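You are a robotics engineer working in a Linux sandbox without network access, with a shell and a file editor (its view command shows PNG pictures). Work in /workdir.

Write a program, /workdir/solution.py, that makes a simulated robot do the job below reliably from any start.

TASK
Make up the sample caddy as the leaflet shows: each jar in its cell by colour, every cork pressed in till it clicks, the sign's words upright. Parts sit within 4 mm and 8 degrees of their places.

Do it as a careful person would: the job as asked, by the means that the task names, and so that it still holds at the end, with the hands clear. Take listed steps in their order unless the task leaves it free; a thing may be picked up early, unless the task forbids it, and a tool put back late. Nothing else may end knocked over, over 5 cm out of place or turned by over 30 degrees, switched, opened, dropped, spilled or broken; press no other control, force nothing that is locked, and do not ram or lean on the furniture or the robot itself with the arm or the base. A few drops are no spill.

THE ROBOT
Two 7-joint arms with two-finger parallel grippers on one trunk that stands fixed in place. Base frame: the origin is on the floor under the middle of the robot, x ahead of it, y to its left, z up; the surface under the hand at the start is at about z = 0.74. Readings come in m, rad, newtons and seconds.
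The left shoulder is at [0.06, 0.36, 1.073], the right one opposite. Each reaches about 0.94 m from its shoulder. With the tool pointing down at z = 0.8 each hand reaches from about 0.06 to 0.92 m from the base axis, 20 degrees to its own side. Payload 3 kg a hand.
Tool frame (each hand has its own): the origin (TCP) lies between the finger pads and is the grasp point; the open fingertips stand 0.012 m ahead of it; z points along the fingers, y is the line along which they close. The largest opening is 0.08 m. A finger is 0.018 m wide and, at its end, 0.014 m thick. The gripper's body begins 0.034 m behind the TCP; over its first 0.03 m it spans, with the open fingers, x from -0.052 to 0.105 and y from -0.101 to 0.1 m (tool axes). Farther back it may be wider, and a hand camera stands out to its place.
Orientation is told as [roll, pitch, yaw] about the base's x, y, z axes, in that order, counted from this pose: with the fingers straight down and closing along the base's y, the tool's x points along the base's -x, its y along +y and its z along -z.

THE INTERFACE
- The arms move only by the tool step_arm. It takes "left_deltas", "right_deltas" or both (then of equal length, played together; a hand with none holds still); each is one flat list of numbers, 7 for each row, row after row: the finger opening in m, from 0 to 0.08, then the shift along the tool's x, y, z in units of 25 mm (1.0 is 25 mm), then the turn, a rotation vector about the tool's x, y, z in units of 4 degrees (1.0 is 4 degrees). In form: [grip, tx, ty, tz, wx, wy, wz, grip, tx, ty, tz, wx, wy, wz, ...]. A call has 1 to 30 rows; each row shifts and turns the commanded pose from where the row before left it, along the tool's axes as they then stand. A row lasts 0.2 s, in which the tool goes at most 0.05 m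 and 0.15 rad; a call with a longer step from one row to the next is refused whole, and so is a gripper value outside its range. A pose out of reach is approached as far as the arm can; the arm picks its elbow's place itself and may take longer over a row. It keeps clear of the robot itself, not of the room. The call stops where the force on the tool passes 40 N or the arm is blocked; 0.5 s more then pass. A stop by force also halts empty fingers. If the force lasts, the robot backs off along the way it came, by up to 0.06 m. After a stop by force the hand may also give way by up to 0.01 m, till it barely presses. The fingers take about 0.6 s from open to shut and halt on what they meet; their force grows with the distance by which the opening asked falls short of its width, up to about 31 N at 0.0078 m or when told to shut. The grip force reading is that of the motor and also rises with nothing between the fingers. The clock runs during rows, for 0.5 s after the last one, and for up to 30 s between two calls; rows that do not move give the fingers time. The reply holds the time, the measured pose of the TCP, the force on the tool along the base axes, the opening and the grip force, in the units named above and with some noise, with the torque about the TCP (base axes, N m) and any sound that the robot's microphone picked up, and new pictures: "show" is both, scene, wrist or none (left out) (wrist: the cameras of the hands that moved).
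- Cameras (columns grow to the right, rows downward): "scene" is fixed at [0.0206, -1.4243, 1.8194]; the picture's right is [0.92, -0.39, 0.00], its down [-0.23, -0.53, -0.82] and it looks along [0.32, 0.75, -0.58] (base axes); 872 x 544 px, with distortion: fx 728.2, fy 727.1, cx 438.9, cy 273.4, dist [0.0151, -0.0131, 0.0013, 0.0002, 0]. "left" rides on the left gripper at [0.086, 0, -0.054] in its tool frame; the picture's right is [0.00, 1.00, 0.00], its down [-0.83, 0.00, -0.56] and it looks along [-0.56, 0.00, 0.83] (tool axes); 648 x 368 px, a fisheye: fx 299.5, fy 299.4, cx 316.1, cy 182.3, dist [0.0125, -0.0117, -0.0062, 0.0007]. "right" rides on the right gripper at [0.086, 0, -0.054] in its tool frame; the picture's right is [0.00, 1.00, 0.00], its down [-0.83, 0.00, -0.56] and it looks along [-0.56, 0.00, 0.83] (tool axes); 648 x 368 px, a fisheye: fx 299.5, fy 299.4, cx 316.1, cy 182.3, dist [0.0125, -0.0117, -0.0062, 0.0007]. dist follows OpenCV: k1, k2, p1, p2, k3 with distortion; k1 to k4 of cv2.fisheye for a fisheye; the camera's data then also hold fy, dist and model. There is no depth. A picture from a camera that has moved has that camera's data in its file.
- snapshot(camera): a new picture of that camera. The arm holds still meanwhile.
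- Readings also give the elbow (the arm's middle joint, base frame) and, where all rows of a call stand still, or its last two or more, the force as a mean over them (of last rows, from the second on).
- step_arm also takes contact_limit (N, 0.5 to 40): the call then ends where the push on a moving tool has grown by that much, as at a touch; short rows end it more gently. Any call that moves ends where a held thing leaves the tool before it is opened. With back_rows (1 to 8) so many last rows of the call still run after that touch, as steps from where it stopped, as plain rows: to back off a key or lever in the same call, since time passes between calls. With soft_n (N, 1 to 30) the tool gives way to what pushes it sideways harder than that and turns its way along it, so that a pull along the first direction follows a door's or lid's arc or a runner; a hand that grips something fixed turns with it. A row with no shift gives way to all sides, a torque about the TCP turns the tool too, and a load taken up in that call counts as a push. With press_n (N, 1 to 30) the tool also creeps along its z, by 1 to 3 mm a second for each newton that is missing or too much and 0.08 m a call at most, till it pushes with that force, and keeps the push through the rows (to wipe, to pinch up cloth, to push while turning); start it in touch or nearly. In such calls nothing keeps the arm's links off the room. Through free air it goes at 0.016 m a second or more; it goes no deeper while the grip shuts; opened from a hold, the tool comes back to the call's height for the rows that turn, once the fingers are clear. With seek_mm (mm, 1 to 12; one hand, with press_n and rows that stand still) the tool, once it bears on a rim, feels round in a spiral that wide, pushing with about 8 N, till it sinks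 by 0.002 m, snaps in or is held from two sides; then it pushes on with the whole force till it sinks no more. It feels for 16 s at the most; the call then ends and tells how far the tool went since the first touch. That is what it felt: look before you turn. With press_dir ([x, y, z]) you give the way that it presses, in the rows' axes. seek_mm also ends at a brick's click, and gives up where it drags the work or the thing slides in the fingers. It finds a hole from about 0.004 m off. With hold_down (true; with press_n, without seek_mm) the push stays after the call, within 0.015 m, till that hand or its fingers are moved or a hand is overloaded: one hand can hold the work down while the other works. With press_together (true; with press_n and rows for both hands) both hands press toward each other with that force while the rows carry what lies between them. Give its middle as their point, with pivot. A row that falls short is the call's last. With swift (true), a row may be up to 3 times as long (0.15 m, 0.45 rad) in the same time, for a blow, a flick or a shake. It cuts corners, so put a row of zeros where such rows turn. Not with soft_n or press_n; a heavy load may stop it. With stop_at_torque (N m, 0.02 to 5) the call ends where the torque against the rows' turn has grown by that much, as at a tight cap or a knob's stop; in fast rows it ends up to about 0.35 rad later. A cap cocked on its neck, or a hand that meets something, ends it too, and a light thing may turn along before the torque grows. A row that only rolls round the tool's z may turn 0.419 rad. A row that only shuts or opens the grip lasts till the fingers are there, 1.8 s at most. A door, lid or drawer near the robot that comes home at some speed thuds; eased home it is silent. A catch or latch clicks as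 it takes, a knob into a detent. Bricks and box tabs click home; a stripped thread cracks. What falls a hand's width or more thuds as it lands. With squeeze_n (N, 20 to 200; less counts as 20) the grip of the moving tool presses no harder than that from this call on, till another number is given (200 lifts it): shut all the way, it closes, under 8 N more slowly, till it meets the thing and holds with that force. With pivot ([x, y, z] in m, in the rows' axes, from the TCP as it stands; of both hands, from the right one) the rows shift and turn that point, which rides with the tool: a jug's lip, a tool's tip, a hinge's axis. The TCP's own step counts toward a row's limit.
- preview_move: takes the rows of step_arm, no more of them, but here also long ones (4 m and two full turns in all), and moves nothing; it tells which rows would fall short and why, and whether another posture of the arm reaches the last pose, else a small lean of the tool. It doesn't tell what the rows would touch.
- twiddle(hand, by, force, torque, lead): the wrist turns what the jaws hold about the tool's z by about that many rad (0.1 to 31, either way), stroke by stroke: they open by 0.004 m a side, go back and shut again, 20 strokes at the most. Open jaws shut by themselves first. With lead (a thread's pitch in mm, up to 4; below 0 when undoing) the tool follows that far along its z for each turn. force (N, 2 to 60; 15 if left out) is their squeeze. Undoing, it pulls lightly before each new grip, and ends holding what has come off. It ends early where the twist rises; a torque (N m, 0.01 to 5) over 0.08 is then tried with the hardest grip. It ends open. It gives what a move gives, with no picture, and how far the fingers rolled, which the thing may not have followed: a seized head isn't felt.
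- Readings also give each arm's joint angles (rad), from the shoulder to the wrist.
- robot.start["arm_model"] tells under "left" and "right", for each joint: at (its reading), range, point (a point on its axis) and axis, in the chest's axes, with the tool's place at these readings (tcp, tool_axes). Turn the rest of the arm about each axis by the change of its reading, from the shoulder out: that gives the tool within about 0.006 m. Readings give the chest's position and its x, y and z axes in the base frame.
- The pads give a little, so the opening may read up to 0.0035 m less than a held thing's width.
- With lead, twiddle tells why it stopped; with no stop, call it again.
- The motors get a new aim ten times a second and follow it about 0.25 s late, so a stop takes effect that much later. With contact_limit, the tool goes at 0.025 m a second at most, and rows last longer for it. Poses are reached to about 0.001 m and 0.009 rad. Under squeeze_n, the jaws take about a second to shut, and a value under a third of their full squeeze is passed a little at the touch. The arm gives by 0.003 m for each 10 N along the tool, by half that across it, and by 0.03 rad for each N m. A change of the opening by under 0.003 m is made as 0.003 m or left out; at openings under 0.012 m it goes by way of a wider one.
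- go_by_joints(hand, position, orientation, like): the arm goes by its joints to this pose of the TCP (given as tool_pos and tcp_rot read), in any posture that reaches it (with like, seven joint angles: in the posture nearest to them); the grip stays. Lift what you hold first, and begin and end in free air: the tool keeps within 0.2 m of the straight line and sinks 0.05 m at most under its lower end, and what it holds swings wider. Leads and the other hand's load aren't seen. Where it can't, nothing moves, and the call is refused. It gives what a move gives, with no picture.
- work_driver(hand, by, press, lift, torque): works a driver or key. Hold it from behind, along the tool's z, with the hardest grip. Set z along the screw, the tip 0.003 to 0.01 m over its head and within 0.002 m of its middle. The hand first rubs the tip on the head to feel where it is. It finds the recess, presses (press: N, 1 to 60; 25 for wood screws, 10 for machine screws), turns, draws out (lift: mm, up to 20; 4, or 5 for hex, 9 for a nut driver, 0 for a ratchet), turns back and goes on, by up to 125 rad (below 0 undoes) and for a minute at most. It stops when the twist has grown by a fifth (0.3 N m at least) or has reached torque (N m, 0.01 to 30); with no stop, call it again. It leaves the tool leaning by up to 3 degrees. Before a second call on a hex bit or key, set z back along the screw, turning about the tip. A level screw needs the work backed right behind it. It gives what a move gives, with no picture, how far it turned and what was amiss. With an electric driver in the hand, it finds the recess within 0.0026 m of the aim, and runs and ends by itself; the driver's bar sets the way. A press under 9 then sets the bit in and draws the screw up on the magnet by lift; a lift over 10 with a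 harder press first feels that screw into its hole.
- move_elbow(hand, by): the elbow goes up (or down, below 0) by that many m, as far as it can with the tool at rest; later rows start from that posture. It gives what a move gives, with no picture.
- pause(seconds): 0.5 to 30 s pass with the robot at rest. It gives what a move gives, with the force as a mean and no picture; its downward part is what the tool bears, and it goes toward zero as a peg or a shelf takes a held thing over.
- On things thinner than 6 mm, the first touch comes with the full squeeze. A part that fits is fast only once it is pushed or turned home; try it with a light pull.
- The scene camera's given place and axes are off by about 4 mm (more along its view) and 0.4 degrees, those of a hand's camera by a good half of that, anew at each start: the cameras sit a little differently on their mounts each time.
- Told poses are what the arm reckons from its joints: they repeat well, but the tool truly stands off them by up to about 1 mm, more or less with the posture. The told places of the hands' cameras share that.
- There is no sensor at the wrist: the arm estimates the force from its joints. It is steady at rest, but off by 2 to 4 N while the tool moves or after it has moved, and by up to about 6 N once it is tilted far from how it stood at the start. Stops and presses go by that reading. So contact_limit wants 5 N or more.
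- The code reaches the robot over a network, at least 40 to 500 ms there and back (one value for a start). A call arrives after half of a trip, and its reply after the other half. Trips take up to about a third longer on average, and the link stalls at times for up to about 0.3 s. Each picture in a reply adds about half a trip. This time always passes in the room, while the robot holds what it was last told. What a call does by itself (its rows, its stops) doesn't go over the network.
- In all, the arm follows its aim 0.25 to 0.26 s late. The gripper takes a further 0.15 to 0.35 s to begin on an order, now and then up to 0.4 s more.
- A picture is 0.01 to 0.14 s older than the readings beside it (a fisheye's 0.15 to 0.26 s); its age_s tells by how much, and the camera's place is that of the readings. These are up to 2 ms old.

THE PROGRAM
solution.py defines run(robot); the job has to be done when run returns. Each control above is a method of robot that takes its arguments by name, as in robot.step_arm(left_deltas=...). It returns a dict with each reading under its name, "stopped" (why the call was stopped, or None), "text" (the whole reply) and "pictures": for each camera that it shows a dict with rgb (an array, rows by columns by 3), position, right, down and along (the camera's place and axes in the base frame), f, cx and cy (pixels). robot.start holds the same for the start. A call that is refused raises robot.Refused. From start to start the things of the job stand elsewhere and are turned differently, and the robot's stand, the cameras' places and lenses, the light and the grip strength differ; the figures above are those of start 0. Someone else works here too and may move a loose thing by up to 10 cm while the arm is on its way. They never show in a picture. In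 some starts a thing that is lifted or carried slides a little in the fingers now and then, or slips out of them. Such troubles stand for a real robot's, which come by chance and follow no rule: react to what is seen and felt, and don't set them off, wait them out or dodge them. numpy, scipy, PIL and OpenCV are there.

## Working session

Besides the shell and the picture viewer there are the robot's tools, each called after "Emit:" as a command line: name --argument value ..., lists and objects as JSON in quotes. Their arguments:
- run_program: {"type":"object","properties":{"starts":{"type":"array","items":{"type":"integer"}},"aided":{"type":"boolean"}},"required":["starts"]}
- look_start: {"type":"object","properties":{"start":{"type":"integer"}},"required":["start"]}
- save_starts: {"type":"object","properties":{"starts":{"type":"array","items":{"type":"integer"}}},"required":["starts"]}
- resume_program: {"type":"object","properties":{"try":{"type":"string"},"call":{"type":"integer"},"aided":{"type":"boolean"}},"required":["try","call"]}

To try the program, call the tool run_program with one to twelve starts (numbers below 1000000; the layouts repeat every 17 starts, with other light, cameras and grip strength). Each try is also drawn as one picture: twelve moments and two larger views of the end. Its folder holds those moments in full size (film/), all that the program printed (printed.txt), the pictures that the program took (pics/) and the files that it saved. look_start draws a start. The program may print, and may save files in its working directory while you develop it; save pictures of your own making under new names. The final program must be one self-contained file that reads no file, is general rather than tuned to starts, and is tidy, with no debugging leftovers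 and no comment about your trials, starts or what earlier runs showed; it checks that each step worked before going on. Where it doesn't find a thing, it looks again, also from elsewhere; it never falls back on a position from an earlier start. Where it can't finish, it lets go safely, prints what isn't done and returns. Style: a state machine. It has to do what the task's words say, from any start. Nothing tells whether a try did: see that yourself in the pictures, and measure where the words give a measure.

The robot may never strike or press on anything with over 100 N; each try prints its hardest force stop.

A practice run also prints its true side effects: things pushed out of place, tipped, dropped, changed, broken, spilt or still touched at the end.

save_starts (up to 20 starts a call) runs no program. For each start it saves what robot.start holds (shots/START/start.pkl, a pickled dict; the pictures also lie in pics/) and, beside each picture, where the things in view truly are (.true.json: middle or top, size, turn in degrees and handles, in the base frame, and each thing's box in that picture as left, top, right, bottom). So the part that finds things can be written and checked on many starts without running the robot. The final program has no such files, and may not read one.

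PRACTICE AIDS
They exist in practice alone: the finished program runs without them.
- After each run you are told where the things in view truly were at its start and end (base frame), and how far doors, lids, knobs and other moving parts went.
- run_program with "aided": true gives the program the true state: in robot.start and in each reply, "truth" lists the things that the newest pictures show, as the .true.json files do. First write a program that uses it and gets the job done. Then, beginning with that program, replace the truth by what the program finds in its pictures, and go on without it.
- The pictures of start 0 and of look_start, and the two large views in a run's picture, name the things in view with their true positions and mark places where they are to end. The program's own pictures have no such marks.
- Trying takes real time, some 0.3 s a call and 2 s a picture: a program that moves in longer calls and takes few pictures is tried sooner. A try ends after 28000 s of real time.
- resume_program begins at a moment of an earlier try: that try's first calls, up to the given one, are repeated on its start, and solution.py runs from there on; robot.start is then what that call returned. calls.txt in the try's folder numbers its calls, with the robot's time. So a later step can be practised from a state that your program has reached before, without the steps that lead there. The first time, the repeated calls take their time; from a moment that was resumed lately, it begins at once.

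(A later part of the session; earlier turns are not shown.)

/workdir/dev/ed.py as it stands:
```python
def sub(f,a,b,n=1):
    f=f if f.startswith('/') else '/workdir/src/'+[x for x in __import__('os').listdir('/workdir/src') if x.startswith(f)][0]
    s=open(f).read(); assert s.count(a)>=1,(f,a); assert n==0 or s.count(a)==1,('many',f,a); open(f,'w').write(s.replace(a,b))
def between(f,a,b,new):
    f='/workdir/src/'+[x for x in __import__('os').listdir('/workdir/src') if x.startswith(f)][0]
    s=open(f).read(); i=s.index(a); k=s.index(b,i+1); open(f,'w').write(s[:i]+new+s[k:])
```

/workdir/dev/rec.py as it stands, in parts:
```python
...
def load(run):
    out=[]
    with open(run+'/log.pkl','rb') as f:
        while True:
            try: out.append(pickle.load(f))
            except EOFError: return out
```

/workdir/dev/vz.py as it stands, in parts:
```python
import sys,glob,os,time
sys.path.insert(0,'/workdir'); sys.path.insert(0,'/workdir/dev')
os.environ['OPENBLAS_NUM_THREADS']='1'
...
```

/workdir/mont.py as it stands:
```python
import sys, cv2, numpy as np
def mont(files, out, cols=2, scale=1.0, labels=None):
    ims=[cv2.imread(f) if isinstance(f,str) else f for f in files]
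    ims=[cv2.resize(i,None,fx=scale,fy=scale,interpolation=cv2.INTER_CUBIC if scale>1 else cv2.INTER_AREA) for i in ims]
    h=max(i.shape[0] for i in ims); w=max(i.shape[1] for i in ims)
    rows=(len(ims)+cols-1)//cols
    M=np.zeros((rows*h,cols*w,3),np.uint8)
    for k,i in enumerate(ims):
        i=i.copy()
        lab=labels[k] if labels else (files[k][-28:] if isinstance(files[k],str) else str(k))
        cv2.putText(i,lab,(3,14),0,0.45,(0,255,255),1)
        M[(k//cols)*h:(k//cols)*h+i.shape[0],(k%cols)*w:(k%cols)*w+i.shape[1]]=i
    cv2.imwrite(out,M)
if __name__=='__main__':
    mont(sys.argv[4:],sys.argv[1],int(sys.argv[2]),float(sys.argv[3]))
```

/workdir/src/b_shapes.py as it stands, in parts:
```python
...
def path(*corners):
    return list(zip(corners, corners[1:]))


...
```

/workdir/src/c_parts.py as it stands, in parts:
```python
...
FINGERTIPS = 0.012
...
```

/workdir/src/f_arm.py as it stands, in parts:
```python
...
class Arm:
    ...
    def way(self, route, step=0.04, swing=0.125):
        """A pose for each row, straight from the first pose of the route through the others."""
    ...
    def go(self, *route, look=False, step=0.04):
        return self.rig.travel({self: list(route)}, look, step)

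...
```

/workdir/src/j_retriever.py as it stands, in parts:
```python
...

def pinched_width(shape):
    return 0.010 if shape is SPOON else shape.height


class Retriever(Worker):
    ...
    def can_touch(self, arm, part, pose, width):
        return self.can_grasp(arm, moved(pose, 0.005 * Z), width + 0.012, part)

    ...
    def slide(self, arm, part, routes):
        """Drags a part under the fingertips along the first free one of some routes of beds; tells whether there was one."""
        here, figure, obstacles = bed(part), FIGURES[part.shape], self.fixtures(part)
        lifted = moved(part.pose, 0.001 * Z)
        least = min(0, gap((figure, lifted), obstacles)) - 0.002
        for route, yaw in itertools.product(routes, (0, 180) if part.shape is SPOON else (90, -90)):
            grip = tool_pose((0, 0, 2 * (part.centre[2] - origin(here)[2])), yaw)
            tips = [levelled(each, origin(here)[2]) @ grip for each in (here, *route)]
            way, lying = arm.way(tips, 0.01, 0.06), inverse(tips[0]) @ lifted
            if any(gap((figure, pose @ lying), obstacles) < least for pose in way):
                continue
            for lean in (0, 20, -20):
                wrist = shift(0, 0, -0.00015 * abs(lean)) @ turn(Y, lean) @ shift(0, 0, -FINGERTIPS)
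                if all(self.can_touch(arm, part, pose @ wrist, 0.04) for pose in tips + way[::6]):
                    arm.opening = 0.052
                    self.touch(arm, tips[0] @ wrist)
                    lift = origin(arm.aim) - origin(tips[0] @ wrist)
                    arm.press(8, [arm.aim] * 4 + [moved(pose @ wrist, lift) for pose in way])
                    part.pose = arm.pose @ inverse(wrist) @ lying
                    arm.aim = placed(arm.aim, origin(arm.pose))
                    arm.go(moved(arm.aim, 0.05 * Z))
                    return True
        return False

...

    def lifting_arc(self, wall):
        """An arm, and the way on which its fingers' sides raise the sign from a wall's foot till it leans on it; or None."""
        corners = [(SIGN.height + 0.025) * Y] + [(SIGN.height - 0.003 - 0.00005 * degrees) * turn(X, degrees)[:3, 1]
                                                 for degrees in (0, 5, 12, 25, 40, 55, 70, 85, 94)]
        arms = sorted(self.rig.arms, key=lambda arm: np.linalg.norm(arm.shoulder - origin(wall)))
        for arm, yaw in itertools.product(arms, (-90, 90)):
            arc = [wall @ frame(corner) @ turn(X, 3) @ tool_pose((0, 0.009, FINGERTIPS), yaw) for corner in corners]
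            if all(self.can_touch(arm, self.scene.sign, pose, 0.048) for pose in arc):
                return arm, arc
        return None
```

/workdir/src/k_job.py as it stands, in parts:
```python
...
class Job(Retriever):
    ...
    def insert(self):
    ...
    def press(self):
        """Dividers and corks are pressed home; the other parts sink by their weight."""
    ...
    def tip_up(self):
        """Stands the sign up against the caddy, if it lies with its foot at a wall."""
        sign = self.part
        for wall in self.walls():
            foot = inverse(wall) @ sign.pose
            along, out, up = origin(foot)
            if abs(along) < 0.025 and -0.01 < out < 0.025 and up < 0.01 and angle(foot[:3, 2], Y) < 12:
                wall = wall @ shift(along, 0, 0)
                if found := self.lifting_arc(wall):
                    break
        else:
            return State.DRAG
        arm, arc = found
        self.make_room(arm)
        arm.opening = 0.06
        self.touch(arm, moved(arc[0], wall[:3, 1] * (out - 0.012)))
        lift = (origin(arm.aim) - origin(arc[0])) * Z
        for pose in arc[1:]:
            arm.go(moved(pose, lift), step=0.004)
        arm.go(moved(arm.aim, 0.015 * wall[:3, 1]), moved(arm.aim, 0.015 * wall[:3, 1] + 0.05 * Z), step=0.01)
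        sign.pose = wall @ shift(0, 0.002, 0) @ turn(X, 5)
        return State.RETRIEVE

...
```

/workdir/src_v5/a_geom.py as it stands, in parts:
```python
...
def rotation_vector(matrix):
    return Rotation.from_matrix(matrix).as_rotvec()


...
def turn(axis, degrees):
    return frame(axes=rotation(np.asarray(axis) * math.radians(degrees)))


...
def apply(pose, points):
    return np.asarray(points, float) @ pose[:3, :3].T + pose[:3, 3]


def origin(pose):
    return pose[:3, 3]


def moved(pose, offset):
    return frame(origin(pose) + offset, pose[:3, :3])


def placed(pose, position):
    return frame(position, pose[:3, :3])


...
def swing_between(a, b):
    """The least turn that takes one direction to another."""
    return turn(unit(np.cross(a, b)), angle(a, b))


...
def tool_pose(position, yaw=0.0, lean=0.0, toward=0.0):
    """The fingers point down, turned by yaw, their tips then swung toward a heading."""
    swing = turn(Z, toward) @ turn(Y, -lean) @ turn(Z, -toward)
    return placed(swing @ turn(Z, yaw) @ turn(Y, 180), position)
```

```bash
cd /workdir; sed -n '58,90p' runs/024_start120/log.txt | cut -c1-200; grep -n "^\[ 9[6-9]\|^\[10[0-2]\|^\[11[7-9]\|^\[12[01]" runs/027_start120/log.txt | cut -c1-200; python3 - <<'EOF'
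import sys; sys.path.insert(0,'dev')
from rec import load
for run,ids in (('024_start120',(33,34,35,36)),('027_start120',None)):
    L=load('runs/'+run); print(len(L))
    for i,l in enumerate(L):
        r=l[2]
        if isinstance(r,dict) and 'left_tool_pos' in r and r['left_tool_pos'][2]<.78: print(run,i,r['left_tool_pos'],r['left_tcp_rot'],r['left_moment'])
EOF
```

```text
[ 31 327.1 c1]   play l 2 L  [400.1 203.2 802.9] err [0.0 0.0 0.0] [0.00 -0.11 0.11] w 59.8 F [1.7, -0.2, 2.1] j3 -0.5 
[ 31 327.1 c1]   TRUE left ([0.4, 0.204, 0.741], 90, -1.0, [0.74, 0.743])
[ 31 327.1 c1] tool x [-0.0 1.0 0.1] [0.00 0.05 -1.00] True -26.64608925350015
[ 32 331.3 c1]   play l 15   [400.3 275.2 782.2] err [0.3 -0.7 -0.3] [0.09 -0.00 -0.01] w 59.8 F [1.7, 1.0, 1.4] j3 -0.3 
[ 33 332.2 c1]   play l 1   [400.2 275.7 761.7] err [0.2 -0.2 -0.8] [0.09 0.00 0.10] w 59.8 F [1.3, -0.1, 1.9] j3 -0.2 
[ 34 333.7 c1]   play l 4  {'contact_limit': 7} [400.0 275.9 752.8] err [0.0 0.0 0.0] [0.00 0.00 0.00] w 59.6 F [-0.5, 0.3, 4.8] j3 -0.2 
[ 34 333.7 c1]     TEXT ['stopped in row 4 (left hand): the force on the tool passed its limit at 40 N (the readings are from after the ']
[ 34 333.7 c1] touch 0.3
[ 35 336.6 c1]   play l 11   [400.3 238.1 753.0] err [0.3 2.2 0.2] [0.11 0.00 -0.11] w 59.7 F [3.1, 6.0, 0.8] j3 -0.2 
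[ 35 336.6 c1]   TRUE at stop ([0.401, 0.173, 0.742], 90, 0.0, [0.74, 0.743])
[ 35 336.6 c1] caddy ([0.401, 0.017, 0.762], 0, -90.0, [0.74, 0.784])
[ 36 337.9 c1]   play l 3   [400.2 237.6 761.7] err [0.0 0.0 0.0] [0.23 0.11 -0.05] w 60.0 F [0.2, 5.9, -0.5] j3 -0.2 
[ 36 337.9 c1]   TRUE 5 ([0.401, 0.172, 0.746], 94, 0.0, [0.74, 0.752])
[ 37 339.4 c1]   play l 4   [399.5 233.3 776.6] err [-0.5 0.6 0.8] [0.23 0.11 0.01] w 59.8 F [1.6, 8.7, 1.0] j3 -0.3 
[ 37 339.4 c1]   TRUE 12 ([0.4, 0.169, 0.755], 103, 0.0, [0.74, 0.769])
[ 38 342.1 c1]   play l 7 L  [399.4 223.7 800.6] err [-0.6 -0.3 1.5] [0.11 0.23 0.01] w 59.8 F [-0.9, 7.1, 4.5] j3 -0.4 
[ 38 342.1 c1]   TRUE 25 ([0.4, 0.164, 0.767], 116, 0.0, [0.74, 0.793])
[ 39 344.6 c1]   play l 8   [399.7 207.3 824.3] err [-0.3 -0.6 2.1] [0.11 0.11 0.12] w 59.8 F [0.5, 8.3, 3.8] j3 -0.5 
[ 39 344.6 c1]   TRUE 40 ([0.401, 0.155, 0.778], 130, 0.0, [0.74, 0.817])
[ 40 346.9 c1]   play l 8   [399.9 183.1 843.8] err [0.0 0.0 0.0] [0.06 0.00 0.00] w 59.8 F [0.5, 2.1, 1.0] j3 -0.5 
[ 40 346.9 c1]   TRUE 55 ([0.401, 0.143, 0.789], 147, 0.0, [0.74, 0.838])
[ 41 349.6 c1]   play l 7 L  [399.9 160.2 857.6] err [-0.1 0.5 0.5] [0.06 0.00 -0.00] w 59.8 F [2.0, 0.5, 0.8] j3 -0.5 
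[ 41 349.6 c1]   TRUE 70 ([0.401, 0.131, 0.795], 160, 0.0, [0.74, 0.849])
[ 42 352.0 c1]   play l 8   [399.5 132.6 865.4] err [-0.5 0.9 0.0] [0.06 0.00 0.00] w 59.8 F [3.0, 0.2, -0.5] j3 -0.4 
[ 42 352.0 c1]   TRUE 85 ([0.401, 0.117, 0.797], 174, 0.0, [0.74, 0.855])
[ 43 353.5 c1]   play l 4   [399.6 118.9 865.3] err [-0.4 0.9 -0.4] [0.06 0.00 -0.11] w 59.8 F [2.7, 1.1, -0.4] j3 -0.4 
[ 43 353.5 c1]   TRUE 92 ([0.401, 0.111, 0.798], 178, 0.0, [0.74, 0.855])
[ 44 355.6 c1]   play l 4 L  [399.8 103.0 864.0] err [-0.2 0.8 -0.1] [0.06 0.00 0.00] w 59.8 F [0.8, 1.1, 0.2] j3 -0.4 
[ 44 355.6 c1]   TRUE 100 ([0.401, 0.169, 0.741], 90, 0.0, [0.74, 0.743])
[ 44 355.6 c1] caddy ([0.401, 0.012, 0.762], 0, -90.0, [0.74, 0.784])
[ 45 357.4 c1]   play l 2 L  [399.7 103.6 914.1] err [-0.3 1.4 0.0] [0.06 0.00 0.00] w 59.8 F [0.4, 1.7, -1.7] j3 -0.4 
[ 45 357.4 c1]   TRUE up ([0.401, 0.169, 0.741], 90, 0.0, [0.74, 0.743])
[ 46 360.4 c1]   play l 10   [469.9 371.1 1020.7] err [-0.1 1.1 0.7] [-0.06 0.10 0.01] w 59.8 F [0.9, -1.7, -0.5] j3 -0.7 
102:[ 96 360.4 c53]   play l 18   [414.4 266.2 765.9] err [-0.3 -1.1 -0.6] [0.04 0.00 0.15] w 59.8 F [0.4, 0.1, 0.6] j3 -0.1  | true [405 188 741] tilt 90 yaw -169.0
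103:[ 97 363.4 c53]   play l 12  {'contact_limit': 7} [414.3 266.0 752.7] err [0.0 0.0 0.0] [0.00 0.00 0.00] w 59.8 F [1.6, -0.1, 1.8] j3 -0.1  | true [405 188 741] tilt 90 yaw -169.0
104:[ 97 363.4 c53]     TEXT ['stopped in row 12 (left hand): the force on the tool passed its limit at 40 N (the readings are from after the']
105:[ 98 364.3 c53]   play l 1   [414.3 266.0 752.8] err [0.0 0.0 0.1] [-0.00 0.00 0.00] w 59.8 F [1.4, -0.1, 1.4] j3 -0.1  | true [405 188 741] tilt 90 yaw -169.0
106:[ 99 366.8 c53]   play l 9   [414.5 234.7 752.9] err [-0.2 2.1 0.2] [0.21 0.00 0.10] w 59.8 F [3.0, 7.0, 1.1] j3 -0.1  | true [398 169 742] tilt 90 yaw 180.0
107:[100 368.1 c53]   play l 3   [414.2 234.1 762.0] err [-0.5 2.2 -0.4] [0.21 0.11 -0.01] w 59.8 F [2.0, 7.7, 0.6] j3 -0.1  | true [398 169 746] tilt 85 yaw -180.0
108:[101 369.6 c53]   play l 4   [414.9 229.7 776.6] err [0.2 0.1 0.7] [0.09 -0.11 -0.02] w 59.8 F [2.0, 1.1, -0.9] j3 -0.0  | true [398 169 741] tilt 90 yaw -180.0
109:[102 371.7 c53]   play l 7   [414.5 221.5 799.4] err [-0.3 0.5 -0.1] [0.09 0.00 -0.02] w 59.8 F [3.0, 0.4, 1.2] j3 0.0  | true [398 169 741] tilt 90 yaw -180.0
162:[117 455.3 c89]   play l 12  {'contact_limit': 7} [397.3 244.8 752.7] err [-0.6 -1.0 -0.0] [0.21 0.12 0.09] w 59.8 F [2.0, -0.2, 1.8] j3 -0.1  | true [398 169 741] tilt 90 yaw -180.0
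163:[117 455.3 c89]     TEXT ['stopped in row 12 (left hand): TOUCH']
164:[118 456.2 c89]   play l 1   [397.2 243.9 752.8] err [-0.1 -0.9 0.1] [0.21 0.12 0.09] w 59.8 F [1.2, 0.9, 0.7] j3 -0.1  | true [398 169 741] tilt 90 yaw -180.0
165:[119 457.7 c89]   play l 4   [397.3 231.1 753.1] err [-0.7 1.5 0.4] [0.38 0.29 0.04] w 59.8 F [1.5, 6.0, 1.7] j3 -0.1  | true [398 166 742] tilt 90 yaw -180.0
166:[120 459.0 c89]   play l 3   [397.0 229.9 762.8] err [-1.0 0.9 0.4] [0.38 0.17 0.15] w 59.8 F [-1.1, 2.8, -1.4] j3 -0.1  | true [397 164 746] tilt 85 yaw -180.0
167:[121 460.5 c89]   play l 4   [397.7 225.3 776.1] err [-0.3 -1.3 0.2] [0.21 0.12 0.09] w 59.8 F [0.0, 0.8, 0.7] j3 -0.0  | true [397 165 741] tilt 90 yaw -180.0
73
024_start120 27 [0.39, 0.3879, 0.7755] [0.002, -0.002, -1.049] [0.08, 0.01, -0.09]
024_start120 28 [0.3904, 0.3879, 0.7661] [0.002, -0.002, -1.049] [-0.01, 0.01, -0.02]
024_start120 29 [0.3897, 0.3881, 0.7554] [0.0, -0.002, -1.049] [0.14, 0.03, -0.03]
024_start120 30 [0.4001, 0.2037, 0.7552] [0.0, -0.004, -0.005] [-0.17, 0.19, -0.09]
024_start120 33 [0.4002, 0.2757, 0.7617] [0.0, 0.054, -1.569] [0.01, 0.12, 0.02]
024_start120 34 [0.4, 0.2759, 0.7528] [0.0, 0.052, -1.569] [-0.17, -0.08, -0.14]
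024_start120 35 [0.4003, 0.2381, 0.753] [0.0, 0.054, -1.571] [-0.07, 0.24, -0.2]
024_start120 36 [0.4002, 0.2376, 0.7617] [-0.002, 0.056, -1.57] [0.12, 0.04, -0.17]
024_start120 37 [0.3995, 0.2333, 0.7766] [-0.002, 0.056, -1.569] [-0.13, 0.14, -0.1]
226
027_start120 8 [0.7411, 0.1123, 0.7767] [-0.002, 0.002, -3.092] [0.27, -0.03, 0.04]
027_start120 9 [0.7415, 0.1134, 0.7769] [-0.002, 0.002, -3.092] [0.28, 0.14, -0.15]
027_start120 12 [0.4527, 0.0129, 0.777] [-0.005, 0.004, -1.576] [-0.24, -0.15, -0.09]
027_start120 13 [0.4526, 0.013, 0.7765] [0.0, 0.002, -1.574] [0.12, 0.24, 0.06]
027_start120 26 [0.3967, 0.3899, 0.7706] [0.0, 0.349, 0.529] [-0.05, -0.02, 0.02]
027_start120 27 [0.3975, 0.3898, 0.7577] [-0.001, 0.348, 0.529] [-0.02, 0.11, -0.07]
027_start120 28 [0.3986, 0.3895, 0.7577] [-0.001, 0.348, 0.529] [0.15, -0.03, -0.08]
027_start120 29 [0.4044, 0.259, 0.7573] [0.002, 0.344, -0.981] [-0.13, 0.11, 0.15]
027_start120 30 [0.4042, 0.1776, 0.7573] [0.0, 0.333, -1.571] [-0.5, 0.36, -0.04]
027_start120 34 [0.4144, 0.2662, 0.7659] [0.0, 0.053, -1.566] [-0.01, 0.02, 0.02]
027_start120 35 [0.4143, 0.266, 0.7527] [0.002, 0.053, -1.564] [0.01, 0.12, -0.02]
027_start120 36 [0.4143, 0.266, 0.7528] [0.002, 0.053, -1.564] [0.01, 0.11, -0.01]
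027_start120 37 [0.4145, 0.2347, 0.7529] [0.0, 0.056, -1.567] [0.07, 0.24, -0.25]
027_start120 38 [0.4142, 0.2341, 0.762] [-0.002, 0.056, -1.569] [0.07, 0.14, -0.27]
027_start120 39 [0.4149, 0.2297, 0.7766] [0.002, 0.054, -1.569] [-0.01, 0.15, -0.02]
027_start120 54 [0.3969, 0.2458, 0.766] [-0.002, 0.056, -1.567] [0.02, 0.23, -0.03]
027_start120 55 [0.3973, 0.2448, 0.7527] [-0.002, 0.056, -1.566] [0.09, 0.11, -0.02]
027_start120 56 [0.3972, 0.2439, 0.7528] [-0.002, 0.056, -1.566] [-0.08, 0.07, 0.01]
027_start120 57 [0.3973, 0.2311, 0.7531] [-0.005, 0.059, -1.567] [0.05, 0.24, -0.1]
027_start120 58 [0.397, 0.2299, 0.7628] [-0.003, 0.059, -1.565] [0.12, -0.16, -0.14]
027_start120 59 [0.3977, 0.2253, 0.7761] [-0.002, 0.056, -1.566] [-0.08, 0.01, -0.11]
```

```bash
cd /workdir; cat > /tmp/ed3.py <<'EOF'
import sys; sys.path.insert(0,'/workdir/dev')
from ed import *
s=open('/workdir/src/j_retriever.py').read(); s=s[:s.index('    def lifting_arc')]+'''    def lifting_arc(self, wall):
        """An arm, and the way on which its fingers' sides raise the sign from a wall's foot till it leans on it; or None."""
        arms = sorted(self.rig.arms, key=lambda arm: np.linalg.norm(arm.shoulder - origin(wall)))
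        for arm, yaw in itertools.product(arms, (-90, 90)):
            arc = [wall @ step @ turn(X, 3) @ tool_pose((0, 0.009, FINGERTIPS), yaw) for step in lifting_steps()]
            if all(self.can_touch(arm, self.scene.sign, pose, 0.048) for pose in arc):
                return arm, arc
        return None


'''
open('/workdir/src/j_retriever.py','w').write(s)
sub('j_','''def pinched_width(shape):''','''def lifting_steps():
    """The line through both fingertips, step by step from a wall's foot, as they raise the sign.

    One finger presses on the top edge and lifts it a little. Then the other one, still on the
    table, takes over: it reaches well below the edge. Each tip is given as (out, up) in mm.
    """
    tips = [((140, 0), (145, 0)), ((112, 0), (117, 0)), ((111, 8), (116, 0)), ((111, 8), (111, 0)),
            ((115, 8), (110, 0)), ((112, 16), (107, 16))]
    for lift in np.radians((25, 40, 55, 70, 85, 92.5)):
        tips.append([(113 * math.cos(lift) + 3 * math.sin(lift) - 4, 115 * math.sin(lift) - 8)] * 2)
    lines = [np.array([(-44, *first), (44, *second)]) / 1000 for first, second in tips]
    return [placed(swing_between(X, line[1] - line[0]), line.mean(0)) for line in lines]


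def pinched_width(shape):''')
sub('k_','''        for pose in arc[1:]:
            arm.go(moved(pose, lift), step=0.004)
''','''        for stretch in (arc[1:2], arc[2:6], arc[6:]):
            arm.go(*[moved(pose, lift) for pose in stretch], step=0.004)
''')
sub('j_','''way, lying = arm.way(tips, 0.01, 0.06)''','''way, lying = arm.way(tips, 0.007, 0.05)''')
sub('j_','''arm.press(8, [arm.aim] * 4''','''arm.press(6, [arm.aim] * 4''')
EOF
python3 /tmp/ed3.py; python3 - <<'EOF'
exec(open('/workdir/dev/vz.py').read())
for P in lifting_steps(): print(np.round(apply(P,[(-.044,0,0),(.044,0,0)])*1000,1).tolist(), np.degrees(rotation_vector(P[:3,:3])))
EOF
head -5 runs/027_start120/calls.txt; sed -n '80,100p' runs/027_start120/calls.txt | cut -c1-150
```

```text
[[-43.9, 140.0, 0.0], [43.9, 145.0, 0.0]] [0.     0.     3.2519]
[[-43.9, 112.0, 0.0], [43.9, 117.0, 0.0]] [0.     0.     3.2519]
[[-43.7, 111.0, 8.0], [43.7, 116.0, 0.0]] [0.     5.1889 3.2431]
[[-43.8, 111.0, 8.0], [43.8, 111.0, 0.0]] [0.     5.1944 0.    ]
[[-43.7, 115.0, 8.0], [43.7, 110.0, 0.0]] [ 0.      5.1889 -3.2431]
[[-43.9, 112.0, 16.0], [43.9, 107.0, 16.0]] [ 0.      0.     -3.2519]
[[-44.0, 99.7, 40.6], [44.0, 99.7, 40.6]] [0. 0. 0.]
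[[-44.0, 84.5, 65.9], [44.0, 84.5, 65.9]] [0. 0. 0.]
[[-44.0, 63.3, 86.2], [44.0, 63.3, 86.2]] [0. 0. 0.]
[[-44.0, 37.5, 100.1], [44.0, 37.5, 100.1]] [0. 0. 0.]
[[-44.0, 8.8, 106.6], [44.0, 8.8, 106.6]] [0. 0. 0.]
[[-44.0, -5.9, 106.9], [44.0, -5.9, 106.9]] [0. 0. 0.]
1 3.6 s step_arm
2 6.9 s step_arm
3 10.5 s step_arm
4 13.8 s step_arm
5 26.8 s step_arm
80 251.2 s step_arm
81 255.5 s step_arm
82 258.9 s step_arm
83 261.8 s step_arm
84 275.0 s step_arm
85 279.2 s step_arm
86 312.1 s step_arm
87 316.6 s step_arm
88 326.1 s step_arm
89 329.3 s step_arm
90 330.2 s step_arm
91 336.9 s step_arm
92 340.5 s step_arm
93 341.6 s step_arm
94 344.4 s step_arm
95 348.6 s step_arm
96 360.4 s step_arm
97 363.4 s step_arm
98 364.3 s step_arm
99 366.8 s step_arm
100 368.1 s step_arm
```

```bash
cd /workdir; ls; wc -l src/*.py; cat dev/x5.py; cat /tmp/e1.py; cat dev/build.sh
```

```text
__pycache__
data
dev
mont.py
pics
runs
shots
solution.py
src
src_v3
src_v4
src_v5
start0
v
   110 src/a_geom.py
   170 src/b_shapes.py
   137 src/c_parts.py
   244 src/d_vision.py
   227 src/e_find.py
   316 src/f_arm.py
   106 src/g_plan.py
   167 src/h_scene.py
   418 src/i_worker.py
   178 src/j_retriever.py
   474 src/k_job.py
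  2547 total
# ---- dev: the real state machine from a moment at which things have fallen
def _from(robot,run,call,lost,skip_round=True):
    _LOG[0]=open('log.txt','w'); now=robot.start
    rec=Rec(robot,('/workdir/runs/'+run,call)); j=Job(rec); _J[0]=j; s=j.scene
    j.survey(); j.bring_caddy(); j.calibrate(); j.fetch_rack()
    rec._old=[]; rec.n=call; j.rig.reply=now; log('---- resumed',rec.diverged)
    for arm in j.rig.arms: arm.aim=arm.pose
    for part,spot in lost(s):
        part.in_rack=None; part.pose=centred(part.shape,part.pose,np.r_[spot,0]); part.sure=False
    if skip_round: j.given_up|=set(s.corks)|set(s.jars.values())
    return j
def _go(j,state=None):
    state=state or State.CHOOSE
    try:
        while state is not State.END:
            try: state=getattr(j,state.name.lower())()
            except Trouble as t: state=j.after(t,state)
            if j.rig.reply['time_s']>_UNTIL: break
            if j.part and state is State.CHOOSE and (j.troubles[State.CHOOSE,j.part]>=_TRIES or j.part.shifts>5) and j.part not in j.given_up: state=State.GIVE_UP
    except Exception: log(traceback.format_exc()); print('EXC',traceback.format_exc().splitlines()[-1][:200])
    log('END')
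_TRIES=2
_UNTIL=262+700
def run(robot):
    j=_from(robot,'019_start120',83,lambda s:[(s.dividers[0],(.501,-.008)),(s.dividers[1],(.653,-.093)),(s.spoon,(.424,-.081)),(s.sign,(.472,.369))])
    s=j.scene
    s.dividers[0].seen_at(shift(.489,-.019,.7415)@turn(Z,-89)@turn(X,90)@shift(0,0,-.02))
    s.dividers[1].seen_at(shift(.657,-.107,.7495)@turn(Z,-96)@turn(X,90)@shift(0,0,-.02))
    s.spoon.seen_at(shift(.398,-.128,.745)@turn(Z,-79)@turn(X,90)@shift(0,0,-.0545))
    ff=Job.choose
    def ch(j):
        r=ff(j)
        if r is State.RETRIEVE and not getattr(j.part,'_once',0): j.part._once=1; j.part.sure=False; return State.FIND_FALLEN
        if j.part: j.part._once=1
        return r
    Job.choose=ch
    _go(j)
#!/bin/bash
cd /workdir; cat src/[a-z]_*.py > solution.py
if [ "$1" != final ]; then cat dev/rec.py >> solution.py; grep -v -e '^sys.path.insert' -e '^from rec import' dev/hook.py >> solution.py; fi
if [ -n "$2" ]; then cat $2 >> solution.py; fi
python3 -m py_compile solution.py && wc -l solution.py
```

```bash
cd /workdir; cat src/j_retriever.py
```

```text
# ------------------------------------------------------------------ taking up what has fallen

# How far from upright a hand may lean, and so a plate, when that is taken by its top edge.
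SLANT = 48
SCOOP_OPENING = 0.05

# The tool's pose over a lying spoon's bed, from which the hand can stand it up.
SPOON_SLANT = tool_pose((0, -0.0135, 0.0148), -90, 45, 90)


def bed(part):
    """The level frame on the ground under a fallen part's middle; the part's top points along its -y."""
    return shift(*part.centre[:2], lowest([(FIGURES[part.shape], part.pose)])) @ turn(Z, heading(part.pose[:3, 0]))


def rise(pose):
    """By how much a fallen part has to be raised before a hand can hold it by its top."""
    return angle(pose[:3, 2], Z) - SLANT


def scooping(plate, pose, grip, degrees):
    """The tool's pose with a finger under a lying plate's top edge, once that has been raised by some degrees."""
    top, raised = (0, 0, plate.height), pose @ turn(X, -rise(pose))
    edge = apply(pose @ turn(X, -degrees), top) - apply(raised, top)
    return moved(raised @ grip, edge + raised[:3, 1] * (SCOOP_OPENING / 2 - (0.0015 if degrees else 0.0045)))


def lifting_steps():
    """The line through both fingertips, step by step from a wall's foot, as they raise the sign.

    One finger presses on the top edge and lifts it a little. Then the other one, still on the
    table, takes over: it reaches well below the edge. Each tip is given as (out, up) in mm.
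    """
    tips = [((140, 0), (145, 0)), ((112, 0), (117, 0)), ((111, 8), (116, 0)), ((111, 8), (111, 0)),
            ((115, 8), (110, 0)), ((112, 16), (107, 16))]
    for lift in np.radians((25, 40, 55, 70, 85, 92.5)):
        tips.append([(113 * math.cos(lift) + 3 * math.sin(lift) - 4, 115 * math.sin(lift) - 8)] * 2)
    lines = [np.array([(-44, *first), (44, *second)]) / 1000 for first, second in tips]
    return [placed(swing_between(X, line[1] - line[0]), line.mean(0)) for line in lines]


def pinched_width(shape):
    return 0.010 if shape is SPOON else shape.height


class Retriever(Worker):
    """The skills that get a fallen plate or the spoon back into a hand."""

    def can_touch(self, arm, part, pose, width):
        return self.can_grasp(arm, moved(pose, 0.005 * Z), width + 0.012, part)

    def pinches(self, arm, part, there):
        """The tool's free poses over a bed that take a lying divider by its long edges, or the spoon by its handle."""
        if part.shape is SPOON:
            grips = [tool_pose((0, y, FINGERTIPS), yaw) for y in (-0.005, 0.02) for yaw in (90, -90)]
        else:
            grips = [tool_pose((x, 0, FINGERTIPS), yaw) for x in (0, 0.02, -0.02, 0.04, -0.04) for yaw in (0, 180)]
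        return [grip for grip in grips if self.can_touch(arm, part, there @ grip, pinched_width(part.shape))]

    def touch(self, arm, pose):
        """Comes down on a pose till it touches, and rests there without pressing."""
        self.fly(arm, moved(pose, 0.014 * Z))
        arm.creep(moved(pose, -0.003 * Z), 7, 0.0015)
        arm.go(placed(arm.aim, origin(arm.pose)))

    def grip_fallen(self, arm, part, hold, widths):
        """Shuts the fingers on a part, or else lets go of it again."""
        opening = arm.opening
        arm.jaws(0.0)
        if not widths[0] < arm.width < widths[1]:
            arm.jaws(opening)
            arm.go(backed(arm.aim))
            self.scene.empty_spots.append(part.centre)
            raise part.missed("did not come between the fingers")
        arm.take(part, hold)

    def pinch(self, arm, part, grip):
        width = pinched_width(part.shape)
        grasp, arm.opening = bed(part) @ grip, width + 0.012
        self.touch(arm, grasp)
        self.grip_fallen(arm, part, inverse(grasp) @ part.pose, (width - 0.005, width + 0.003))

    def top_grip(self, arm, part, pose):
        """A free (grip, flip) on the top of a part at a pose, or None; a plate that leans too far has to be scooped."""
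        for aside, flip in itertools.product((0, 0.025, -0.025), (0, 180)):
            grip = turn(Z, flip) @ shift(aside * (part.shape in DIVIDERS), 0, 0) @ usual_grip(part.shape, arm.outward)
            if (self.can_grasp(arm, scooping(part.shape, pose, grip, 0), SCOOP_OPENING, part, 0.001) if rise(pose) > 8
                    else self.can_grasp(arm, pose @ grip, 0.024, part)):
                return grip, flip
        return None

    def take_fallen(self, arm, part):
        """Takes a part so that it can be put in, if it lies well for that; tells whether it does."""
        if part.shape is SPOON and rise(part.pose) > 0:
            if self.can_touch(arm, part, bed(part) @ SPOON_SLANT, 0.014):
                self.pinch(arm, part, SPOON_SLANT)
        elif found := self.top_grip(arm, part, part.pose):
            grip, flip = found
            (self.scoop if rise(part.pose) > 8 else self.take_standing)(arm, part, grip)
            arm.take(part, arm.hold @ turn(Z, flip))
        return arm.load is part

    def take_standing(self, arm, part, grip):
        arm.opening = 0.024
        self.fly(arm, backed(part.pose @ grip))
        self.close_on(arm, part, part.pose @ grip, (0.001, 0.013))

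    def scoop(self, arm, part, grip):
        """Gets a finger under a plate's free top edge, and lifts that as the fingers shut."""
        under, arm.opening = scooping(part.shape, part.pose, grip, 0), SCOOP_OPENING
        self.fly(arm, backed(under))
        arm.go(backed(under, 0.025))
        if not arm.creep(under):
            raise part.missed("has no room for a finger under it")
        lift = rise(part.pose) - math.degrees(0.35 * SCOOP_OPENING / part.shape.height)
        arm.go(scooping(part.shape, part.pose, grip, max(0, lift)), step=0.01)
        self.grip_fallen(arm, part, inverse(grip), PLATE_WIDTHS)

    def carry(self, arm, part, beds):
        """Lays a divider or the spoon on one of the beds; tells whether there was a way to."""
        grips, width = self.pinches(arm, part, bed(part)), pinched_width(part.shape)
        for there, grip in ((there, grip) for there in (beds if grips else ()) for grip in grips):
            if self.can_touch(arm, part, there @ grip, width):
                self.pinch(arm, part, grip)
                self.touch(arm, there @ grip)
                arm.release(width + 0.012)
                arm.go(moved(arm.aim, 0.05 * Z))
                return True
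        return False

    def slide(self, arm, part, routes):
        """Drags a part under the fingertips along the first free one of some routes of beds; tells whether there was one."""
        here, figure, obstacles = bed(part), FIGURES[part.shape], self.fixtures(part)
        lifted = moved(part.pose, 0.001 * Z)
        least = min(0, gap((figure, lifted), obstacles)) - 0.002
        for route, yaw in itertools.product(routes, (0, 180) if part.shape is SPOON else (90, -90)):
            grip = tool_pose((0, 0, 2 * (part.centre[2] - origin(here)[2])), yaw)
            tips = [levelled(each, origin(here)[2]) @ grip for each in (here, *route)]
            way, lying = arm.way(tips, 0.007, 0.05), inverse(tips[0]) @ lifted
            if any(gap((figure, pose @ lying), obstacles) < least for pose in way):
                continue
            for lean in (0, 20, -20):
                wrist = shift(0, 0, -0.00015 * abs(lean)) @ turn(Y, lean) @ shift(0, 0, -FINGERTIPS)
                if all(self.can_touch(arm, part, pose @ wrist, 0.04) for pose in tips + way[::6]):
                    arm.opening = 0.052
                    self.touch(arm, tips[0] @ wrist)
                    lift = origin(arm.aim) - origin(tips[0] @ wrist)
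                    arm.press(6, [arm.aim] * 4 + [moved(pose @ wrist, lift) for pose in way])
                    part.pose = arm.pose @ inverse(wrist) @ lying
                    arm.aim = placed(arm.aim, origin(arm.pose))
                    arm.go(moved(arm.aim, 0.05 * Z))
                    return True
        return False

    def walls(self):
        """Frames at the foot of the caddy's ends and back, with their y pointing away from it."""
        return [self.scene.caddy.pose @ turn(Z, yaw) @ shift(0, out, 0)
                for yaw, out in ((-90, 0.098), (0, 0.065), (90, 0.098))]

    def ledges(self, arm, part):
        """Beds on the caddy's walls on which a divider's top edge juts out so that a hand can scoop it."""
        lying = shift(0, part.shape.height / 2, 0.0015) @ turn(X, 90)
        others = self.scene.bodies(part, self.scene.caddy)
        for wall, along in itertools.product(self.walls(), (0, 0.015, -0.015, 0.03, -0.03)):
            ledge = wall @ shift(along, -0.004, CADDY_TOP) @ turn(Z, 180)
            if gap((part.shape, ledge @ lying), others) > 0.002 and self.top_grip(arm, part, ledge @ lying):
                yield ledge

    def lifting_arc(self, wall):
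        """An arm, and the way on which its fingers' sides raise the sign from a wall's foot till it leans on it; or None."""
        arms = sorted(self.rig.arms, key=lambda arm: np.linalg.norm(arm.shoulder - origin(wall)))
        for arm, yaw in itertools.product(arms, (-90, 90)):
            arc = [wall @ step @ turn(X, 3) @ tool_pose((0, 0.009, FINGERTIPS), yaw) for step in lifting_steps()]
            if all(self.can_touch(arm, self.scene.sign, pose, 0.048) for pose in arc):
                return arm, arc
        return None
```

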